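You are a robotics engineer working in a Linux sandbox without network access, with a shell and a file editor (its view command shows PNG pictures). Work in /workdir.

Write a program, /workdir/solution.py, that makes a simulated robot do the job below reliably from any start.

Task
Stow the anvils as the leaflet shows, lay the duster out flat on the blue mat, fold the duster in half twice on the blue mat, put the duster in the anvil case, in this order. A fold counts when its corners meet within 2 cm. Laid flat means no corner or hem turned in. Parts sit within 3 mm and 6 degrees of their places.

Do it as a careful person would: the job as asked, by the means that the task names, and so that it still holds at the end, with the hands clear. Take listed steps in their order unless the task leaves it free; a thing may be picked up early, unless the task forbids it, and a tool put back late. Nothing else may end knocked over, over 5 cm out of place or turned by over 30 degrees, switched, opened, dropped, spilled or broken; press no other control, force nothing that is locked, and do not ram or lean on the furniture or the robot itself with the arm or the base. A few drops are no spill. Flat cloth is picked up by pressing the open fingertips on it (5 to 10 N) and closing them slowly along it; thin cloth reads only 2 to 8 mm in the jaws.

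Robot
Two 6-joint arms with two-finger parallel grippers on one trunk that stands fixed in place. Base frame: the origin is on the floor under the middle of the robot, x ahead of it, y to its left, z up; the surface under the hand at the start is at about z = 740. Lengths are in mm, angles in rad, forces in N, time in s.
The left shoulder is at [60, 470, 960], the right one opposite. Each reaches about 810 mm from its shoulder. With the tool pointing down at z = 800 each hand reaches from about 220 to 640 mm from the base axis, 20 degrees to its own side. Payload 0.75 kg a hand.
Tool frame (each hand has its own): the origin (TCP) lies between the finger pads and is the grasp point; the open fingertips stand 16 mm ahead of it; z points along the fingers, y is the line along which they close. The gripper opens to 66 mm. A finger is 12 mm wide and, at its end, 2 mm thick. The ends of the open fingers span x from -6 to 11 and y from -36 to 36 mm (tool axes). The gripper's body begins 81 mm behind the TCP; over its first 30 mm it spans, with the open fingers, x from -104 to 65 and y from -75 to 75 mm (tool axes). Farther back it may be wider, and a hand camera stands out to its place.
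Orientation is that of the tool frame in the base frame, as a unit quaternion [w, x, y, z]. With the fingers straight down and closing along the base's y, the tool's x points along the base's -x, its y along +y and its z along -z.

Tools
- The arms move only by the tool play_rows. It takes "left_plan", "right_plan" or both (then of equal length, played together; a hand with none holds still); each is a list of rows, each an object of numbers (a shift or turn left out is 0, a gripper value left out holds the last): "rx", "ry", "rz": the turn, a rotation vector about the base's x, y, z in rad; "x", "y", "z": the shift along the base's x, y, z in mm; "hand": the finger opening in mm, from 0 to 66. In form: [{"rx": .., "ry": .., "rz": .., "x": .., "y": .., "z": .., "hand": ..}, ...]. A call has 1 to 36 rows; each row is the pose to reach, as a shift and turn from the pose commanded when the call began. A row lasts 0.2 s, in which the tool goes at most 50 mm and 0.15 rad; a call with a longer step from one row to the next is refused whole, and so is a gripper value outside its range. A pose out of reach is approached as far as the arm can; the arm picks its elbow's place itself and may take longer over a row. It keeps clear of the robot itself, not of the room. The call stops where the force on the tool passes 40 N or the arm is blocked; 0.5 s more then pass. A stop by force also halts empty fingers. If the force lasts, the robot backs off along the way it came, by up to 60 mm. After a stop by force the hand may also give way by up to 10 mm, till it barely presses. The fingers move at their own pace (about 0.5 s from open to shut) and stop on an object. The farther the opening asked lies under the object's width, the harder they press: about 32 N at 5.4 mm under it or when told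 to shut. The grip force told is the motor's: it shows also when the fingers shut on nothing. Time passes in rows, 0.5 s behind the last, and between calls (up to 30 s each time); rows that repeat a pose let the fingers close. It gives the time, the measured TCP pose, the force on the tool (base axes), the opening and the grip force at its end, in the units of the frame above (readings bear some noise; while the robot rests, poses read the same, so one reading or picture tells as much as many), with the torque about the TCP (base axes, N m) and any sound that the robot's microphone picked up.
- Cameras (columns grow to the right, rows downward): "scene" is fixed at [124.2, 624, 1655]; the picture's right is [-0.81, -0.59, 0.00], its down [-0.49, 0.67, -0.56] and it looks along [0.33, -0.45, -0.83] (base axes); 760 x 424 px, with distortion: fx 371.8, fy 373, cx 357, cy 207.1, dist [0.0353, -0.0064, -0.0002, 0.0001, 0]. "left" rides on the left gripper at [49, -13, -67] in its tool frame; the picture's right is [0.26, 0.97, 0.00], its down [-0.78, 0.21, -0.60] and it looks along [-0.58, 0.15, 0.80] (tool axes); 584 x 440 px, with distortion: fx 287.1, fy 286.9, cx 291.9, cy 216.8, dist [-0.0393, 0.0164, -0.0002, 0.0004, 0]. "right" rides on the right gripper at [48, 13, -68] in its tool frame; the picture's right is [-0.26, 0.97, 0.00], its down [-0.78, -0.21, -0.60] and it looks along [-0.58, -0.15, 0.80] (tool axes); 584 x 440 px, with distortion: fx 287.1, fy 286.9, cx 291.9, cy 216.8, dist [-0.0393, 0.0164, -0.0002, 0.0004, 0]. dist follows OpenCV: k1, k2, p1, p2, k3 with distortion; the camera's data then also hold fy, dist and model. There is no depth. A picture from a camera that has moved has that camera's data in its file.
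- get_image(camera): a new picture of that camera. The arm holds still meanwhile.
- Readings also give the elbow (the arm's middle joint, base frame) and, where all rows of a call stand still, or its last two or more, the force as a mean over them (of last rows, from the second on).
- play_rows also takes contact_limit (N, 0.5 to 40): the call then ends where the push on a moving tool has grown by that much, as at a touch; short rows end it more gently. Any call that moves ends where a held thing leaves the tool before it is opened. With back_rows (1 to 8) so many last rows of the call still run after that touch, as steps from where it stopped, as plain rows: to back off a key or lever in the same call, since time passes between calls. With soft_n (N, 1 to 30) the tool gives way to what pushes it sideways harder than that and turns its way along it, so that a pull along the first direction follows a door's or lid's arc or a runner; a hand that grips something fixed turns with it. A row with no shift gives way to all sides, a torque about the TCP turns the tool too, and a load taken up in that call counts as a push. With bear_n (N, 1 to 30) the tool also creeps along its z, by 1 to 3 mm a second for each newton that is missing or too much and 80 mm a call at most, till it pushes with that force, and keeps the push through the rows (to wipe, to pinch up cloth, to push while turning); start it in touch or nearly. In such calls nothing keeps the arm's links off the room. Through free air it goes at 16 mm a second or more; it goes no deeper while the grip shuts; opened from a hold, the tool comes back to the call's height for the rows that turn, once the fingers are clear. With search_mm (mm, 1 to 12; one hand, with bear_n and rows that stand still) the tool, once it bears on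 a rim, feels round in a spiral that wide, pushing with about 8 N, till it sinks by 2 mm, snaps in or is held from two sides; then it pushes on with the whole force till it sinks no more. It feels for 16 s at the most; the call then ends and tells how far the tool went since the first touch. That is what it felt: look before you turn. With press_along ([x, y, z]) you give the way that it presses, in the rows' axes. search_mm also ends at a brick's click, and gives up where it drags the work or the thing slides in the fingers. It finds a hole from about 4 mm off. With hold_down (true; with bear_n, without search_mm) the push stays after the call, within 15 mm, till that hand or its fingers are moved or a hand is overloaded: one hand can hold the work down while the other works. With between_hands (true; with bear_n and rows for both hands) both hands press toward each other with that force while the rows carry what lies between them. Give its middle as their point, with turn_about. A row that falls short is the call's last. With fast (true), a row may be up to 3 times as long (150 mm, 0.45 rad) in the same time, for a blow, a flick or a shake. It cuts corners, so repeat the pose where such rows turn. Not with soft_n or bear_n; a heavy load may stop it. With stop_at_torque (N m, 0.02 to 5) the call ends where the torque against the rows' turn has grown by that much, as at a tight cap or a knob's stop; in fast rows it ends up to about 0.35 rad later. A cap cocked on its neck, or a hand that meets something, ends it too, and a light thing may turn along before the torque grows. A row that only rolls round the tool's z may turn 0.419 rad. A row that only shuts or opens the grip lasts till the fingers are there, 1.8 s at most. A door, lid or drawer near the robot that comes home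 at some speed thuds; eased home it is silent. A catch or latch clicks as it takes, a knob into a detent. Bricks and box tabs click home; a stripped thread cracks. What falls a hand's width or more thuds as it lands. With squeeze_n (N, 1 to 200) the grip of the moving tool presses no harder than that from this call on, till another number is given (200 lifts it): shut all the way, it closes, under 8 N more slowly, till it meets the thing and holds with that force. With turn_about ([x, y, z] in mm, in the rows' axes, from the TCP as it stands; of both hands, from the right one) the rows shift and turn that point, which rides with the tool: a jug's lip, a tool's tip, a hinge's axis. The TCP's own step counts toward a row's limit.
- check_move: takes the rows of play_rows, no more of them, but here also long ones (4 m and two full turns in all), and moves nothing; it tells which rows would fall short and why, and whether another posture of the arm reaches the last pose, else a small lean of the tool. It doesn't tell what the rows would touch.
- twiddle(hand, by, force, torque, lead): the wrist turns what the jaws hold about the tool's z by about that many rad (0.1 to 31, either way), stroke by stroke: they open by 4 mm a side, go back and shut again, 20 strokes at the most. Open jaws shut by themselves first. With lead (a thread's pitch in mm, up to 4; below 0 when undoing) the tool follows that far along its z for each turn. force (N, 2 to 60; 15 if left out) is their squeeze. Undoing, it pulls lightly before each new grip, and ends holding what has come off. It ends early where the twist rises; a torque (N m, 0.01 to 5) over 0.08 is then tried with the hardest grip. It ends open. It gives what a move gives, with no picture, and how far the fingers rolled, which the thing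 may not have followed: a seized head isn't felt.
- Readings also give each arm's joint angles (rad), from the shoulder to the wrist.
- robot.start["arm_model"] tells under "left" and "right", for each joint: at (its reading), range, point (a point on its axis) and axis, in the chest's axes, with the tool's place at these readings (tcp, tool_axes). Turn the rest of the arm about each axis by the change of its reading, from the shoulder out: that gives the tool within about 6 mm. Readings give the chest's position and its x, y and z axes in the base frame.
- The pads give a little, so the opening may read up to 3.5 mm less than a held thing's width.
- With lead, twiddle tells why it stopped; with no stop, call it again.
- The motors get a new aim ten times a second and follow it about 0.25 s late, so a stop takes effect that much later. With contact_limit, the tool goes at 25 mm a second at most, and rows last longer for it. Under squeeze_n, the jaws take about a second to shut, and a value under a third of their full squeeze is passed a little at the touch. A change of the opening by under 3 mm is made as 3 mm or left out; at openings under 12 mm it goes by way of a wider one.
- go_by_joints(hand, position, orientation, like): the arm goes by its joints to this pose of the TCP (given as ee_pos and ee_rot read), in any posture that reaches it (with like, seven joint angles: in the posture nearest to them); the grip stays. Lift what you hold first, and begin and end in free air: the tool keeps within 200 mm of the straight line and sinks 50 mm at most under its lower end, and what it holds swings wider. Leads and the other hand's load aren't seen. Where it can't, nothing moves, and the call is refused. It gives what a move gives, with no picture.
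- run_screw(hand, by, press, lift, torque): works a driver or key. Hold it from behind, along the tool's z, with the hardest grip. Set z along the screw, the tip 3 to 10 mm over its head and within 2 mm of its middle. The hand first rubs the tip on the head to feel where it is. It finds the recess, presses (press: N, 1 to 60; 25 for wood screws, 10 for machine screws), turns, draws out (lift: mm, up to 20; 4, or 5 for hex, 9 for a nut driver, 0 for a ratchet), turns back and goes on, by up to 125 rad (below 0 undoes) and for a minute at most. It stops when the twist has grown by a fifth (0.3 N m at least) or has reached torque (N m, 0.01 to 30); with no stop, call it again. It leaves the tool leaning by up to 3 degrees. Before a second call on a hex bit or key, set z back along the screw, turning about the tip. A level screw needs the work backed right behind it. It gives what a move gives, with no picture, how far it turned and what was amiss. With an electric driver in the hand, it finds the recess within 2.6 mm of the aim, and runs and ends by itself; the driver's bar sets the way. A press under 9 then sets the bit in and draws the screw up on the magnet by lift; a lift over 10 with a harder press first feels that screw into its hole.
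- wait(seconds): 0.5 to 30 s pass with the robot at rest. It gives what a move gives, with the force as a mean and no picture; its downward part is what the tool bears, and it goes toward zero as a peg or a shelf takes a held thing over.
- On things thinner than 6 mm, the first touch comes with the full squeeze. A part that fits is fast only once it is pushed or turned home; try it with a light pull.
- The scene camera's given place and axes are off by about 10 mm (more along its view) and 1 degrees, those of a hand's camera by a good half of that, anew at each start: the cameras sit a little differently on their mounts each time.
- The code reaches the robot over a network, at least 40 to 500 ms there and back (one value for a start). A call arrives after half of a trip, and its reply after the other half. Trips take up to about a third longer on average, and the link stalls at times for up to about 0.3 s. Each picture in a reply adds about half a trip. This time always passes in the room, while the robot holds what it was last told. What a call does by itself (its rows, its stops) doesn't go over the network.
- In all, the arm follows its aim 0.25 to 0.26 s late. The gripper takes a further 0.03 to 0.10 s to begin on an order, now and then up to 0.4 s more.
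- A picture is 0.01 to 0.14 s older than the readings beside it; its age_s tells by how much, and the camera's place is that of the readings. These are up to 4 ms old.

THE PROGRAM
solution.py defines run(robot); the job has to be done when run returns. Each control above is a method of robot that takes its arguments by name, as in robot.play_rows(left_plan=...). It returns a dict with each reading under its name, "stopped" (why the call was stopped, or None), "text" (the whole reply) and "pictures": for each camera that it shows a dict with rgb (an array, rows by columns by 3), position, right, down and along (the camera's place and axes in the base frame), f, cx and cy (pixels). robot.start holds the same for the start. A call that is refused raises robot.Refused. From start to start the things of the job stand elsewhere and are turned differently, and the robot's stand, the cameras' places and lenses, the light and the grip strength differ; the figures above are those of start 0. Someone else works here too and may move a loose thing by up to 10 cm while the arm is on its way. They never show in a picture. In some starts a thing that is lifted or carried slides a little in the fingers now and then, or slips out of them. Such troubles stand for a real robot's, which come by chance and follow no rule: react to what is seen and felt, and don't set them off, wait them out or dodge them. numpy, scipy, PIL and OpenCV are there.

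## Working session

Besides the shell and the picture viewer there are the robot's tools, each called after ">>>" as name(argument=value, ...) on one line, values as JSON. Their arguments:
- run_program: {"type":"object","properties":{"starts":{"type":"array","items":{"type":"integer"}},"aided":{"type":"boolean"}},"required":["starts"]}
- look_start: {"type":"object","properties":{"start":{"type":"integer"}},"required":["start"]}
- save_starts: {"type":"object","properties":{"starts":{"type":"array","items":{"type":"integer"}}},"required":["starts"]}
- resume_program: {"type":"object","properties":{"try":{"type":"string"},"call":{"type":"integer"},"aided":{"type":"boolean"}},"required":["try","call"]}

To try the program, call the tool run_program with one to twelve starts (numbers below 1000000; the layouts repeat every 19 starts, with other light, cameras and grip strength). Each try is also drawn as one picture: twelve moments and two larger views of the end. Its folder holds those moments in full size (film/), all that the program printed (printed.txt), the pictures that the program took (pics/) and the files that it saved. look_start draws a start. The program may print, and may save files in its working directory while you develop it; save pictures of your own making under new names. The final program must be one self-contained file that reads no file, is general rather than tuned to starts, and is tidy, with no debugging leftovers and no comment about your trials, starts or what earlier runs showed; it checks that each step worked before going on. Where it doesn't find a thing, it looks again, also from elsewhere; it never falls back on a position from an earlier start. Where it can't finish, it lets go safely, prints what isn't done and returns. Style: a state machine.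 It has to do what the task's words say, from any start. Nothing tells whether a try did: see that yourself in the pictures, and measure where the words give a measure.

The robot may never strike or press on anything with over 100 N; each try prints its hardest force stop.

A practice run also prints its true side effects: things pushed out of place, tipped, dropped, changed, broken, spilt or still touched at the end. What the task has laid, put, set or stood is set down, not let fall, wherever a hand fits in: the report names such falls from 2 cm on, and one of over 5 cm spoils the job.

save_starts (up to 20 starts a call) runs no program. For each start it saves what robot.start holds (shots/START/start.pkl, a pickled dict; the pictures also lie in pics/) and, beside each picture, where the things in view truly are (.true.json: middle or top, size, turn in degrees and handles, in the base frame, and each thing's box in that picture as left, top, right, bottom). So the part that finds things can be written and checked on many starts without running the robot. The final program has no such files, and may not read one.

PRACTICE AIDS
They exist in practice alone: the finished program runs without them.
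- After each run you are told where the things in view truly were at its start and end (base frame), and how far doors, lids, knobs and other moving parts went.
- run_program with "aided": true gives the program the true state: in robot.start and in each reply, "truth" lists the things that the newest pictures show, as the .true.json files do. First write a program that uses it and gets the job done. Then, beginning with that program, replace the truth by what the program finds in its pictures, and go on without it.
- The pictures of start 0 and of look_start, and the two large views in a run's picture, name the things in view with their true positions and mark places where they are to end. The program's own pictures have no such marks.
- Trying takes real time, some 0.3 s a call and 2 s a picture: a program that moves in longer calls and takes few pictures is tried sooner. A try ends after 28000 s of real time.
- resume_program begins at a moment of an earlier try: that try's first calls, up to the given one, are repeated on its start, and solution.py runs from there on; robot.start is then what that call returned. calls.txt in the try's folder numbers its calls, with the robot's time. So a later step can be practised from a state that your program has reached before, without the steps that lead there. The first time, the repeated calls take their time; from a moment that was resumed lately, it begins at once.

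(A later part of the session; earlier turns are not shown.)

View /workdir/tmp/a.png

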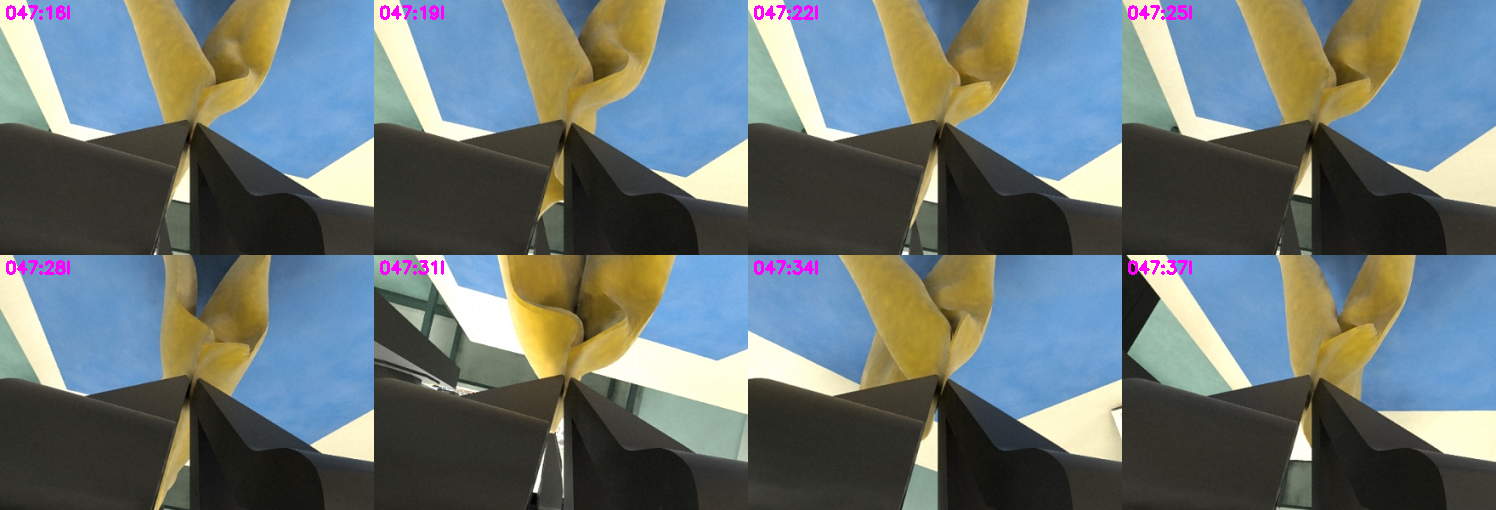

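```bash
cd /workdir; wc -l src/*.py; cat src/10_head.py src/30_arm.py src/40_rig.py
```

```text
  155 src/10_head.py
  267 src/20_view.py
   59 src/25_outline.py
  154 src/27_anvil.py
  288 src/30_arm.py
  195 src/40_rig.py
  308 src/50_anvilwork.py
  116 src/55_tow.py
  321 src/60_duster.py
   66 src/70_job.py
 1929 total
"""Stow four anvils in their case, lay the duster flat, fold it twice and put it in the case.

The job is a state machine (class Job). Under it lie:
  View         one picture of a hand camera, with its colours sorted into classes
  Outline      the duster's outline from above, pieced together from views
  Anvil        an anvil's shape at a pose, which can be fitted to the edges in a view
  Arm          kinematics of one arm, with its errors, sag and friction
  Calibration  a Kalman filter for the arms' errors and the places of mat and case
  Rig          moving and looking
Lengths are in mm, angles in rad, forces in N; places are in the base frame.
"""

from collections import Counter
from contextlib import suppress
from functools import cached_property
from itertools import product

import cv2
import numpy as np
from scipy import ndimage
from scipy.spatial.distance import cdist
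from scipy.spatial.transform import Rotation

SIDES = ("left", "right")
DEG = np.pi / 180
UP = np.array([0.0, 0.0, 1.0])
ORIGIN = (np.zeros(3), np.eye(3))

# The gripper, in its tool frame.
OPEN = 66.0
TIP = np.array([4.0, 0.0, 16.0])
GRIPPER_BOXES = (
    ((-35, -54, -135), (35, 54, -78)),
    ((-104, -22, -135), (-35, 22, -96)),
    ((33, -28, -92), (65, 28, -60)),
    ((-30, -30, -215), (30, 30, -135)),
)
PLATFORM = ((-300, -700, 0), (200, 700, 830))

# The bench and the things on it. The case's own x runs from its front wall to its holes.
BENCH = 740.0
MAT_HALF = 200.0
MAT_TOP = BENCH + 2.0
CASE_BACK, CASE_HALF = 138.0, 104.0
CASE_WALL = 8.0
BLOCK_FRONT = 58.0
BLOCK_TOP = BENCH + 40.0
WALL_TOP = BENCH + 36.0
FELT_TOP = BENCH + 8.0
HOLE_X, HOLE_RADIUS = 100.0, 9.8
HOLE_Y = {"flat": 75.0, "vee": 22.0, "ball": -28.0, "spot": -76.0}
CASE_BOXES = (
    ((-CASE_BACK, -CASE_HALF, 0), (CASE_WALL - CASE_BACK, CASE_HALF, WALL_TOP)),
    ((-CASE_BACK, -CASE_HALF, 0), (CASE_BACK, CASE_WALL - CASE_HALF, WALL_TOP)),
    ((-CASE_BACK, CASE_HALF - CASE_WALL, 0), (CASE_BACK, CASE_HALF, WALL_TOP)),
    ((BLOCK_FRONT, -CASE_HALF, 0), (CASE_BACK, CASE_HALF, BLOCK_TOP)),
)
SHANK, SHANK_RADIUS, VEE_HALF = 24.0, 9.0, 11.7
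CLOTH = 283.0
# The bench's front edge and right end, from the middle of the mat.
BENCH_FRONT, BENCH_RIGHT = -230.0, -452.0

# Colour classes of a picture, as bits.
PALE, BLUE, WOOD, FELT, YELLOW, DARK, LIT = 1, 2, 4, 8, 16, 32, 64


class GiveUp(Exception):
    """The job can't be finished."""


class Hitch(Exception):
    """A step went wrong, and can be tried again after letting go and looking."""


# ---------------------------------------------------------------- geometry


def turn(vector):
    """The rotation matrix of a rotation vector."""
    return cv2.Rodrigues(np.asarray(vector, float))[0]


def turn_of(matrix):
    """The rotation vector of a rotation matrix."""
    return Rotation.from_matrix(matrix).as_rotvec()


def unit(vector):
    return vector / (np.linalg.norm(vector, axis=-1, keepdims=True) + 1e-12)


def length(vector):
    return np.linalg.norm(vector, axis=-1)


def heading(vector):
    return float(np.arctan2(vector[1], vector[0]))


def toward(angle):
    return np.array([np.cos(angle), np.sin(angle), 0.0])


def wrap(angle, period=2 * np.pi):
    return (angle + period / 2) % period - period / 2


def at_height(point, z):
    return np.array([point[0], point[1], z], float)


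def level(vector):
    """A vector's level direction."""
    return unit(at_height(vector, 0))


def moved(holds, shift):
    """Poses, by arm, all shifted alike."""
    return {arm: (point + shift, axes) for arm, (point, axes) in holds.items()}


def tool_axes(yaw, tilt=0.0):
    """Fingers down, swung out by tilt toward the heading yaw, and closing across it."""
    return turn(UP * yaw) @ turn([0, -tilt, 0]) @ np.diag([-1.0, 1.0, -1.0])


def between(start, end, share):
    """The pose at a share of the way from one pose to another."""
    axes = turn(turn_of(end[1] @ start[1].T) * share) @ start[1]
    return start[0] + (end[0] - start[0]) * share, axes


def rows_between(start, end, shift, angle):
    """How many rows of at most this shift and angle lead from one pose to another."""
    return max(length(end[0] - start[0]) / shift, length(turn_of(end[1] @ start[1].T)) / angle)


def box_points(low, high, step=18.0):
    spans = [np.linspace(*ends, 2 + int((ends[1] - ends[0]) / step)) for ends in zip(low, high)]
    return np.reshape(np.meshgrid(*spans), (3, -1)).T


def box_distance(points, low, high):
    return length(points - np.clip(points, low, high))


def to_base(place, points):
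    """Points of a thing's own frame in the base frame; place is its x, y and yaw."""
    return np.asarray(points, float) @ turn(UP * place[2]).T + at_height(place, 0)


def to_own(place, points):
    return (np.asarray(points, float) - at_height(place, 0)) @ turn(UP * place[2])


# ---------------------------------------------------------------- the arms


class Arm:
    """One arm's kinematics, as read and as it truly is."""

    JOINTS = [0, 1, 3, 4, 5, 6]
    # From the shoulder to the wrist with the elbow still bent, and from there to the fingertips.
    REACH, HAND = 588.0, 215.7
    # Spread of the errors: joint zeros, tool shift and turn, base shift and turn, two links.
    SPREAD = np.r_[
        0.01, 0.01, 0.01, 0.045, 0.045, 0.05, [1.0] * 3, [0.005] * 3,
        6.0, 4.0, 4.0, 0.006, 0.008, 0.01, 0.8, 0.8,
    ]  # fmt: skip
    # How far each joint gives under gravity (rad per N m), and how far friction makes it trail.
    SAG = np.array([0.0, 2.75, 2.5, 25.0, 8.0, 0.0]) * 1e-3
    DRAG = np.array([3.0, 2.7, 8.0, 3.0, 3.5, 3.0]) * 1e-3
    DRAG_BY_LOAD = np.array([0.0, 1.67, 0.0, 0.0, 0.0, 0.0]) * 1e-3
    # What the joints' friction adds to the upward force that is read on the way down.
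    FRICTION = 3.5

    def __init__(self, side, start, errors):
        model = start["arm_model"][side]
        chest = np.round(start["chest position"])
        self.side = side
        self.sign = 1 if side == "left" else -1
        self.errors = errors
        self.zero = np.array(model["at"])[self.JOINTS]
        self.limits = np.array(model["range"])[self.JOINTS]
        self.pivots = np.array(model["point"])[self.JOINTS] + chest
        self.axles = unit(np.array(model["axis"])[self.JOINTS])
        self.tcp = np.array(model["tcp"]) + chest
        self.tool = turn(turn_of(np.array(model["tool_axes"]).T))
        self.shoulder = self.pivots[1]
        self.read(start)
        self.lose_aim()

    def read(self, reply):
        self.joints = np.array(reply[self.side + "_joint angles"])[self.JOINTS]
        self.force = np.array(reply[self.side + "_force"])
        self.gap = reply[self.side + "_finger_gap"]

    def lose_aim(self):
        """Take the measured pose for the commanded one, as the robot does after a stop."""
        self.goal = self.joints.copy()
        self.way = np.zeros(6)
        self.press = 0.0
        self.aim = self.chain(self.joints)[:2]
        self.aim_known = False

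    def chain(self, joints):
        """The tool's place and axes and each joint's pivot and axle, without errors."""
        axes, shift, pivots, axles = np.eye(3), np.zeros(3), [], []
        for pivot, axle, angle in zip(self.pivots, self.axles, joints - self.zero):
            pivots.append(axes @ pivot + shift)
            axles.append(axes @ axle)
            axes = axes @ turn(axle * angle)
            shift = pivots[-1] - axes @ pivot
        return axes @ self.tcp + shift, axes @ self.tool, np.array(pivots), np.array(axles)

    def true_chain(self, joints):
        errors = self.errors
        place, axes, pivots, axles = self.chain(joints + errors[:6])
        links = unit(pivots[[2, 4]] - pivots[[1, 2]])
        place = place + errors[18:20] @ links + axes @ errors[6:9]
        lean = turn(errors[15:18])
        shift = self.shoulder + errors[12:15] - lean @ self.shoulder
        axes = lean @ axes @ turn(errors[9:12])
        return lean @ place + shift, axes, pivots @ lean.T + shift, axles @ lean.T

    def pose(self, joints=None):
        """Where the tool truly is, at the present or at given readings."""
        return self.true_chain(self.joints if joints is None else joints)[:2]

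    def tip(self):
        place, axes = self.pose()
        return place + axes @ TIP

    def body(self, joints, gap):
        """The centres and radii of balls that stand for the gripper and the arm."""
        place, axes, pivots, _ = self.true_chain(joints)
        own = [box_points(*box) for box in GRIPPER_BOXES]
        for sign in (-1, 1):
            tip = TIP + (0, sign * gap / 2, 0)
            own += [np.linspace(tip, (x, sign * (gap / 2 + 42), -78), 8) for x in (-36, 15)]
        gripper = np.vstack(own) @ axes.T + place
        links = np.linspace(pivots[[1, 2]], pivots[[2, 4]], 12).reshape(-1, 3)[6:]
        return np.vstack([gripper, links]), np.repeat([0.0, 36.0], [len(gripper), len(links)])

    def error_slopes(self, point):
        """How each error shifts a point that rides on the tool, and turns the tool."""
        place, axes, pivots, axles = self.true_chain(self.joints)

        def about(ways, centre):
            return np.c_[np.cross(ways, point - centre), ways]

        def along(ways):
            return np.c_[ways, np.zeros_like(ways)]

        links = unit(pivots[[2, 4]] - pivots[[1, 2]])
        return np.vstack(
            [about(axles, pivots), along(axes.T), about(axes.T, place), along(np.eye(3)),
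             about(np.eye(3), self.shoulder), along(links)]
        ).T  # fmt: skip

    def bearing(self, point):
        return heading(np.asarray(point)[:2] - self.shoulder[:2])

    def distance(self, point):
        return length(np.asarray(point)[:2] - self.shoulder[:2])

    def spare(self, point, axes):
        """How much reach is left with the fingertips at a point; a low wrist reaches less far."""
        wrist = point - self.HAND * axes[:, 2] - self.shoulder - self.errors[12:15]
        return self.REACH + 0.3 * min(wrist[2], 0) - length(wrist)

    def tip_pose(self, point, axes):
        """The tool's pose with its fingertips at a point, leaning out as far as the reach needs."""
        swing = unit(np.cross(axes[:, 2], point - self.shoulder))
        leans = np.linspace(0, 54 * DEG, 10)
        spares = [self.spare(point, turn(swing * lean) @ axes) for lean in leans]
        axes = turn(swing * np.interp(0, np.maximum.accumulate(spares), leans)) @ axes
        return point + UP * 5 * abs(axes[2, 0]) - axes @ TIP, axes

    def solve(self, place, axes, seed=None):
        """The readings at which the tool truly has this pose, or None if it is out of reach."""
        if seed is None:
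            swing = self.bearing(place)
            roll = wrap(heading(np.cross(axes[:, 1], UP)) - swing)
            sign = self.axles[0, 2]
            seed = [sign * swing, 0.4, 1.5, 0.0, 1.1, -sign * roll]
        joints = np.array(seed, float)
        for _ in range(40):
            here, now, pivots, axles = self.true_chain(joints)
            miss = np.r_[place - here, 250 * turn_of(axes @ now.T)]
            if length(miss) < 0.03:
                return joints
            slopes = np.c_[np.cross(axles, here - pivots), 250 * axles]
            step = np.linalg.solve(slopes @ slopes.T + 20 * np.eye(6), slopes @ miss)
            joints += step * min(1.0, 0.35 / abs(step).max())
            joints = np.clip(joints, self.limits[:, 0] + 0.03, self.limits[:, 1] - 0.03)
        return None

    @staticmethod
    def at_ease(joints):
        """Whether a posture keeps clear of the stretched elbow and the straight wrist."""
        return joints is not None and joints[2] > 0.55 and joints[4] > 0.25 and abs(joints[3]) < 2.2

    def gravity(self, joints, support=0.0):
        """The torque on each joint, in N m, of the arm's weight and a support under the tips."""
        place, axes, pivots, axles = self.chain(joints)
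        centres = np.array(
            [pivots[1], 0.3 * pivots[1] + 0.7 * pivots[2], pivots[2:4].mean(axis=0),
             pivots[3:5].mean(axis=0), pivots[4:6].mean(axis=0), place - axes @ [12, 0, 105]]
        )  # fmt: skip
        pull = -9.81e-3 * np.array([0.0, 0.8, 0.33, 0.41, 0.12, 0.6])
        levers = np.array([pull[j:] @ (centres[j:] - pivots[j]) for j in range(6)])
        levers += 1e-3 * support * (place + axes @ TIP - pivots)
        return (np.cross(levers, UP) * axles).sum(axis=1)

    def command(self, joints):
        """Make these readings the goal; the pose to command leads it by sag and friction."""
        self.way = np.clip(self.way + (joints - self.goal) / 0.001, -1, 1)
        self.goal = joints
        load = self.gravity(joints, self.press)
        lead = (self.DRAG + self.DRAG_BY_LOAD * abs(load)) * self.way - self.SAG * load
        return self.chain(joints + lead)[:2]


class Calibration:
    """Learns the arms' errors and the places of mat and case from the edges in each picture."""

    def __init__(self, start):
        size = len(Arm.SPREAD)
        self.state = np.zeros(2 * size + 6)
        self.part = {"left": slice(0, size), "right": slice(size, 2 * size)}
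        self.part.update(mat=slice(2 * size, 2 * size + 3), case=slice(2 * size + 3, None))
        self.spread = np.diag(np.r_[Arm.SPREAD, Arm.SPREAD, np.ones(6)] ** 2)
        self.arms = {side: Arm(side, start, self.state[self.part[side]]) for side in SIDES}
        self.mat = self.state[self.part["mat"]]
        self.case = self.state[self.part["case"]]
        self.empty_holes = list(HOLE_Y)
        self.mounts = {}

    def set_place(self, name, place):
        """Begin anew with a rough place of the mat or the case."""
        part = self.part[name]
        self.state[part] = place
        self.spread[part, :] = self.spread[:, part] = 0
        self.spread[part, part] = np.diag([20.0, 20.0, 0.06]) ** 2

    def mat_depth(self, points):
        """How far points lie inside the mat's edge."""
        return MAT_HALF - abs(to_own(self.mat, points)[..., :2]).max(axis=-1)

    def surface(self, points):
        """The height of the bench, the mat or the case under points."""
        x, y, _ = np.moveaxis(to_own(self.case, points), -1, 0)
        in_case = (abs(x) < CASE_BACK) & (abs(y) < CASE_HALF)
        areas = [in_case & (x > BLOCK_FRONT), in_case, self.mat_depth(points) > 0]
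        return np.select(areas, [BLOCK_TOP, FELT_TOP, MAT_TOP], BENCH)

    def fit_mount(self, side, view):
        """Find how the camera sits on its gripper, from the open fingers in its picture."""
        arm = self.arms[side]
        tcp, axes = arm.chain(arm.joints)[:2]
        told = view.place, view.axes
        place = view.place = axes.T @ (view.place - tcp)
        axes = view.axes = axes.T @ view.axes
        prior = np.diag(np.r_[[5.0] * 3, [0.007] * 3] ** -2.0)
        edges = finger_edges(arm.gap)
        for reach, spread in ((60, 20), (25, 6), (10, 2), (4, 0.8), (3, 0.5)):
            found, pixels, normals = view.find(edges, reach)
            for _ in range(5):
                misses, _, slopes = view.misses(edges.points[found], pixels, normals)
                weighted = slopes.T * weights(misses, spread)
                off = np.r_[view.place - place, turn_of(view.axes @ axes.T)]
                step = np.linalg.solve(weighted @ slopes + prior, weighted @ misses - prior @ off)
                view.place, view.axes = view.place + step[:3], turn(step[3:]) @ view.axes
        share = (abs(misses) < 0.7).sum() / len(found)
        if side not in self.mounts or share > self.mounts[side][2]:
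            self.mounts[side] = (view.place, view.axes, share)
        view.place, view.axes = told

    def set_camera(self, side, view, slack=np.zeros(6)):
        """Give a view its camera's and its tool's true pose."""
        offset, mount, _ = self.mounts[side]
        place, axes = self.arms[side].pose()
        view.place = place + axes @ offset + slack[:3]
        axes = turn(slack[3:]) @ axes
        view.axes = axes @ mount
        view.tool = (view.place - axes @ offset, axes)

    def landmarks(self, view):
        """The edges of mat and case in the base frame, by the name of the thing."""
        for name, place in (("mat", self.mat), ("case", self.case)):
            eye = to_own(place, view.place)
            edges = mat_edges(eye) if name == "mat" else case_edges(eye, self.empty_holes)
            own = edges.points
            edges.points, edges.ways = to_base(place, own), to_base((0, 0, place[2]), edges.ways)
            yield name, own, edges

    def update(self, side, view):
        """Fit the state to a picture, coarse to fine; returns how many edge points match."""
        arm, size = self.arms[side], len(self.state)
        self.set_camera(side, view)
        view.fingers |= finger_mask(view, arm.gap)
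        before = np.r_[self.state, np.zeros(6)]
        spread = np.diag(np.r_[np.zeros(size), [0.5] * 3, [0.0015] * 3] ** 2)
        spread[:size, :size] = self.spread
        spread[self.part[side], self.part[side]] += np.diag(0.01 * Arm.SPREAD) ** 2
        prior = np.linalg.inv(spread)
        slack = np.zeros(6)
        for reach, blur in ((50, 14), (25, 5), (8, 2), (4, 0.8), (3, 0.6)):
            matches = []
            for name, own, edges in self.landmarks(view):
                found, pixels, normals = view.find(edges, reach)
                matches.append((self.part[name], own[found], pixels, normals))
            for _ in range(4):
                rows, misses = [], []
                by_errors = arm.error_slopes(view.place)
                for part, own, pixels, normals in matches:
                    place = self.state[part]
                    points = to_base(place, own)
                    miss, by_point, by_camera = view.misses(points, pixels, normals)
                    row = np.zeros((len(miss), size))
                    row[:, self.part[side]] = by_camera @ by_errors
                    swing = np.cross(points - at_height(place, 0), by_point)[:, 2]
                    row[:, part] = np.c_[by_point[:, :2], swing]
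                    rows.append(np.c_[row, by_camera])
                    misses.append(miss)
                rows, misses = np.vstack(rows), np.concatenate(misses)
                weighted = rows.T * weights(misses, blur)
                sureness = weighted @ rows + prior
                off = np.r_[self.state, slack] - before
                step = np.linalg.solve(sureness, weighted @ misses - prior @ off)
                self.state += step[:size]
                slack += step[size:]
                self.set_camera(side, view, slack)
        matched = int((abs(misses) < 1.0).sum())
        if matched >= 25:
            self.spread = np.linalg.inv(sureness)[:size, :size]
        else:
            self.state[:] = before[:size]
            self.set_camera(side, view)
        return matched


class Rig:
    """Moves the hands to true poses and takes calibrated pictures."""

    def __init__(self, robot):
        self.robot = robot
        self.calibration = Calibration(robot.start)
        self.arms = self.calibration.arms
        self.white = {}
        self.matched = 0

    def picture(self, camera):
        view = View(self.robot.get_image(camera=camera)["pictures"][camera], self.white.get(camera))
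        self.white[camera] = view.white
        return view

    def look(self, arm):
        view = self.picture(arm.side)
        self.matched = self.calibration.update(arm.side, view)
        return view

    def take(self, reply):
        for arm in self.arms.values():
            arm.read(reply)
        return reply

    def wait(self, seconds):
        self.take(self.robot.wait(seconds=seconds))

    def play(self, paths, gaps=None, **options):
        """Play equally long lists of joint readings, by arm."""
        steps, last = [], {arm: arm.aim for arm in paths}
        for index, readings in enumerate(zip(*paths.values())):
            aims = {arm: arm.command(joints) for arm, joints in zip(paths, readings)}
            parts = 1 + int(max(rows_between(last[arm], aims[arm], 48, 0.145) for arm in paths))
            for share in np.arange(1, parts + 1) / parts:
                poses = {arm: between(last[arm], aims[arm], share) for arm in paths}
                steps.append((poses, gaps[index] if np.ndim(gaps) else gaps))
            last = aims
        for first in range(0, len(steps), 36):
            plans = {arm.side + "_plan": [] for arm in paths}
            for poses, gap in steps[first : first + 36]:
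                for arm, (place, axes) in poses.items():
                    change = np.r_[place - arm.aim[0], turn_of(axes @ arm.aim[1].T)]
                    row = dict(zip(("x", "y", "z", "rx", "ry", "rz"), change.tolist()))
                    if gap is not None:
                        row["hand"] = float(gap)
                    plans[arm.side + "_plan"].append(row)
            reply = self.take(self.robot.play_rows(**plans, **options))
            if reply["stopped"] or "out of reach" in reply["text"]:
                for arm in paths:
                    arm.lose_aim()
                raise Hitch(reply["stopped"] or "a move fell short")
            for arm in paths:
                arm.aim = poses[arm]

    @staticmethod
    def shares(rows):
        """How much of a move is done after each row: steady, then easing to a stop."""
        steps = np.r_[np.ones(max(0, int(np.ceil(rows - 1.0)))), 0.65, 0.3, 0.1]
        return np.cumsum(steps) / steps.sum()

    def swing(self, goals, gap=None):
        """Go to joint readings, by arm, with all joints turning evenly."""
        rows = 0.0
        for arm, joints in goals.items():
            poses = [arm.pose(stage) for stage in np.linspace(arm.goal, joints, 9)]
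            rows = max(rows, *(8 * rows_between(*pair, 38, 0.12) for pair in zip(poses, poses[1:])))
        shares = np.r_[0.3 / max(rows, 1.0) * 0.6, self.shares(rows)]
        paths = {arm: arm.goal + np.outer(shares, goals[arm] - arm.goal) for arm in goals}
        self.play(paths, gap)

    def clearance(self, plan):
        """How near the arms come to each other on a list of swings, at each of their stages."""
        now, gaps = {arm: arm.goal for arm in self.arms.values()}, []
        for goals in plan:
            for stage in zip(*(np.linspace(now[arm], goals.get(arm, now[arm]), 12) for arm in now)):
                (left, radii), (right, others) = (arm.body(at, 50) for arm, at in zip(now, stage))
                gaps.append((cdist(left, right) - radii[:, None] - others).min())
            now.update(goals)
        return gaps

    def rest(self, arm):
        """The readings at which an arm is out of the other's way."""
        point = np.array([320.0, 300 * arm.sign, 1030.0])
        return arm.solve(*arm.tip_pose(point, tool_axes(-0.6 * arm.sign)))

    def go(self, goals, gap=None):
        """Swing to readings, by arm, in an order that keeps the arms clear of each other."""
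        plans = [[goals]]
        for aside in (False, True):
            for first, second in (self.arms.values(), reversed(self.arms.values())):
                turns = [{arm: goals[arm]} for arm in (first, second) if arm in goals]
                plans.append([{second: self.rest(second)}] * aside + turns)
        for plan in plans:
            gaps = self.clearance(plan)
            if gaps[-1] > 8 and min(gaps) > min(30, gaps[0] - 4, gaps[-1] - 4):
                break
        else:
            raise Hitch("the arms are in each other's way")
        for step in plan:
            self.swing(step, gap)
        for arm, joints in goals.items():
            if not arm.aim_known:
                self.take_aim(arm, joints)

    def line(self, goals, gap=None, step=20.0, **options):
        """Go straight to true poses, by arm, by at most step a row."""
        starts = {arm: arm.pose(arm.goal) for arm in goals}
        shares = self.shares(max(rows_between(starts[arm], goals[arm], step, 0.08) for arm in goals))
        poses = {arm: [between(starts[arm], goals[arm], share) for share in shares] for arm in goals}
        self.follow(poses, gap, **options)

    def follow(self, poses, gaps=None, **options):
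        """Play equally long lists of true poses, by arm."""
        paths = {}
        for arm in poses:
            path = [arm.goal]
            for pose in poses[arm]:
                path.append(arm.solve(*pose, seed=path[-1]))
                if path[-1] is None:
                    raise Hitch(f"a pose is out of the {arm.side} arm's reach")
            paths[arm] = path[1:]
        self.play(paths, gaps, **options)

    def grip(self, arms, gaps, **options):
        """Move only the fingers, one opening a row."""
        self.play({arm: [arm.goal] * len(gaps) for arm in arms}, gaps, **options)

    def take_aim(self, arm, joints):
        """Go to readings in free air by an absolute command, so that the command is known."""
        place, axes = arm.command(joints)
        reply = self.robot.go_by_joints(
            hand=arm.side,
            position=place.tolist(),
            orientation=np.roll(Rotation.from_matrix(axes).as_quat(), 1).tolist(),
            like=np.insert(joints, 2, 0.0).tolist(),
        )
        arm.aim, arm.aim_known = (place, axes), True
        if self.take(reply)["stopped"]:
            arm.lose_aim()

    def reach(self, holds, gap=None):
        """Swing to holds, by arm. A hold is a point for the fingertips and the tool's axes."""
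        goals = {arm: arm.solve(*arm.tip_pose(*hold)) for arm, hold in holds.items()}
        if any(joints is None for joints in goals.values()):
            raise Hitch("a hold is out of reach")
        self.go(goals, gap)

    def park(self, *arms):
        goals = {arm: self.rest(arm) for arm in arms}
        if any(abs(arm.goal - joints).max() > 0.01 for arm, joints in goals.items()):
            self.go(goals, OPEN)

    def carry(self, *stages, step=20.0, gap=None):
        """Lead the fingertips through a list of holds, from the first, at which they are."""
        legs = [
            1e-6 + max(rows_between(start[arm], end[arm], step, 0.09) for arm in start)
            for start, end in zip(stages, stages[1:])
        ]
        ends, poses = np.cumsum(legs), {arm: [] for arm in stages[0]}
        for done in self.shares(ends[-1]) * ends[-1]:
            leg = min(np.searchsorted(ends, done), len(legs) - 1)
            share = 1 - (ends[leg] - done) / legs[leg]
            for arm, path in poses.items():
                path.append(arm.tip_pose(*between(stages[leg][arm], stages[leg + 1][arm], share)))
        self.follow(poses, gap)

    def rise(self, arms, height, step=20.0):
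        """Move the hands straight up; a stretched arm leans its tool to do so."""
        holds = {}
        for arm in arms:
            arm.press = 0.0
            place, axes = arm.pose(arm.goal)
            holds[arm] = (place + axes @ TIP, axes)
        self.carry(holds, moved(holds, UP * height), step=step)

    def touch(self, holds, force):
        """Lower the fingertips to holds on a surface, till they press on it with this force."""

        def pose(arm, height):
            return arm.tip_pose(*moved(holds, UP * height)[arm])

        for arm in holds:
            arm.press = 2.0
        self.line({arm: pose(arm, 2.0) for arm in holds}, step=10)
        for height in (1.0, 0.0, -1.0, -2.0, -3.0):
            lacks = {arm: force + Arm.FRICTION - arm.force[2] for arm in holds}
            weak = [arm for arm in holds if lacks[arm] > 1]
            if not weak:
                break
            for arm in weak:
                arm.press += min(lacks[arm], force + 2)
            self.follow({arm: [pose(arm, height)] for arm in weak})
```

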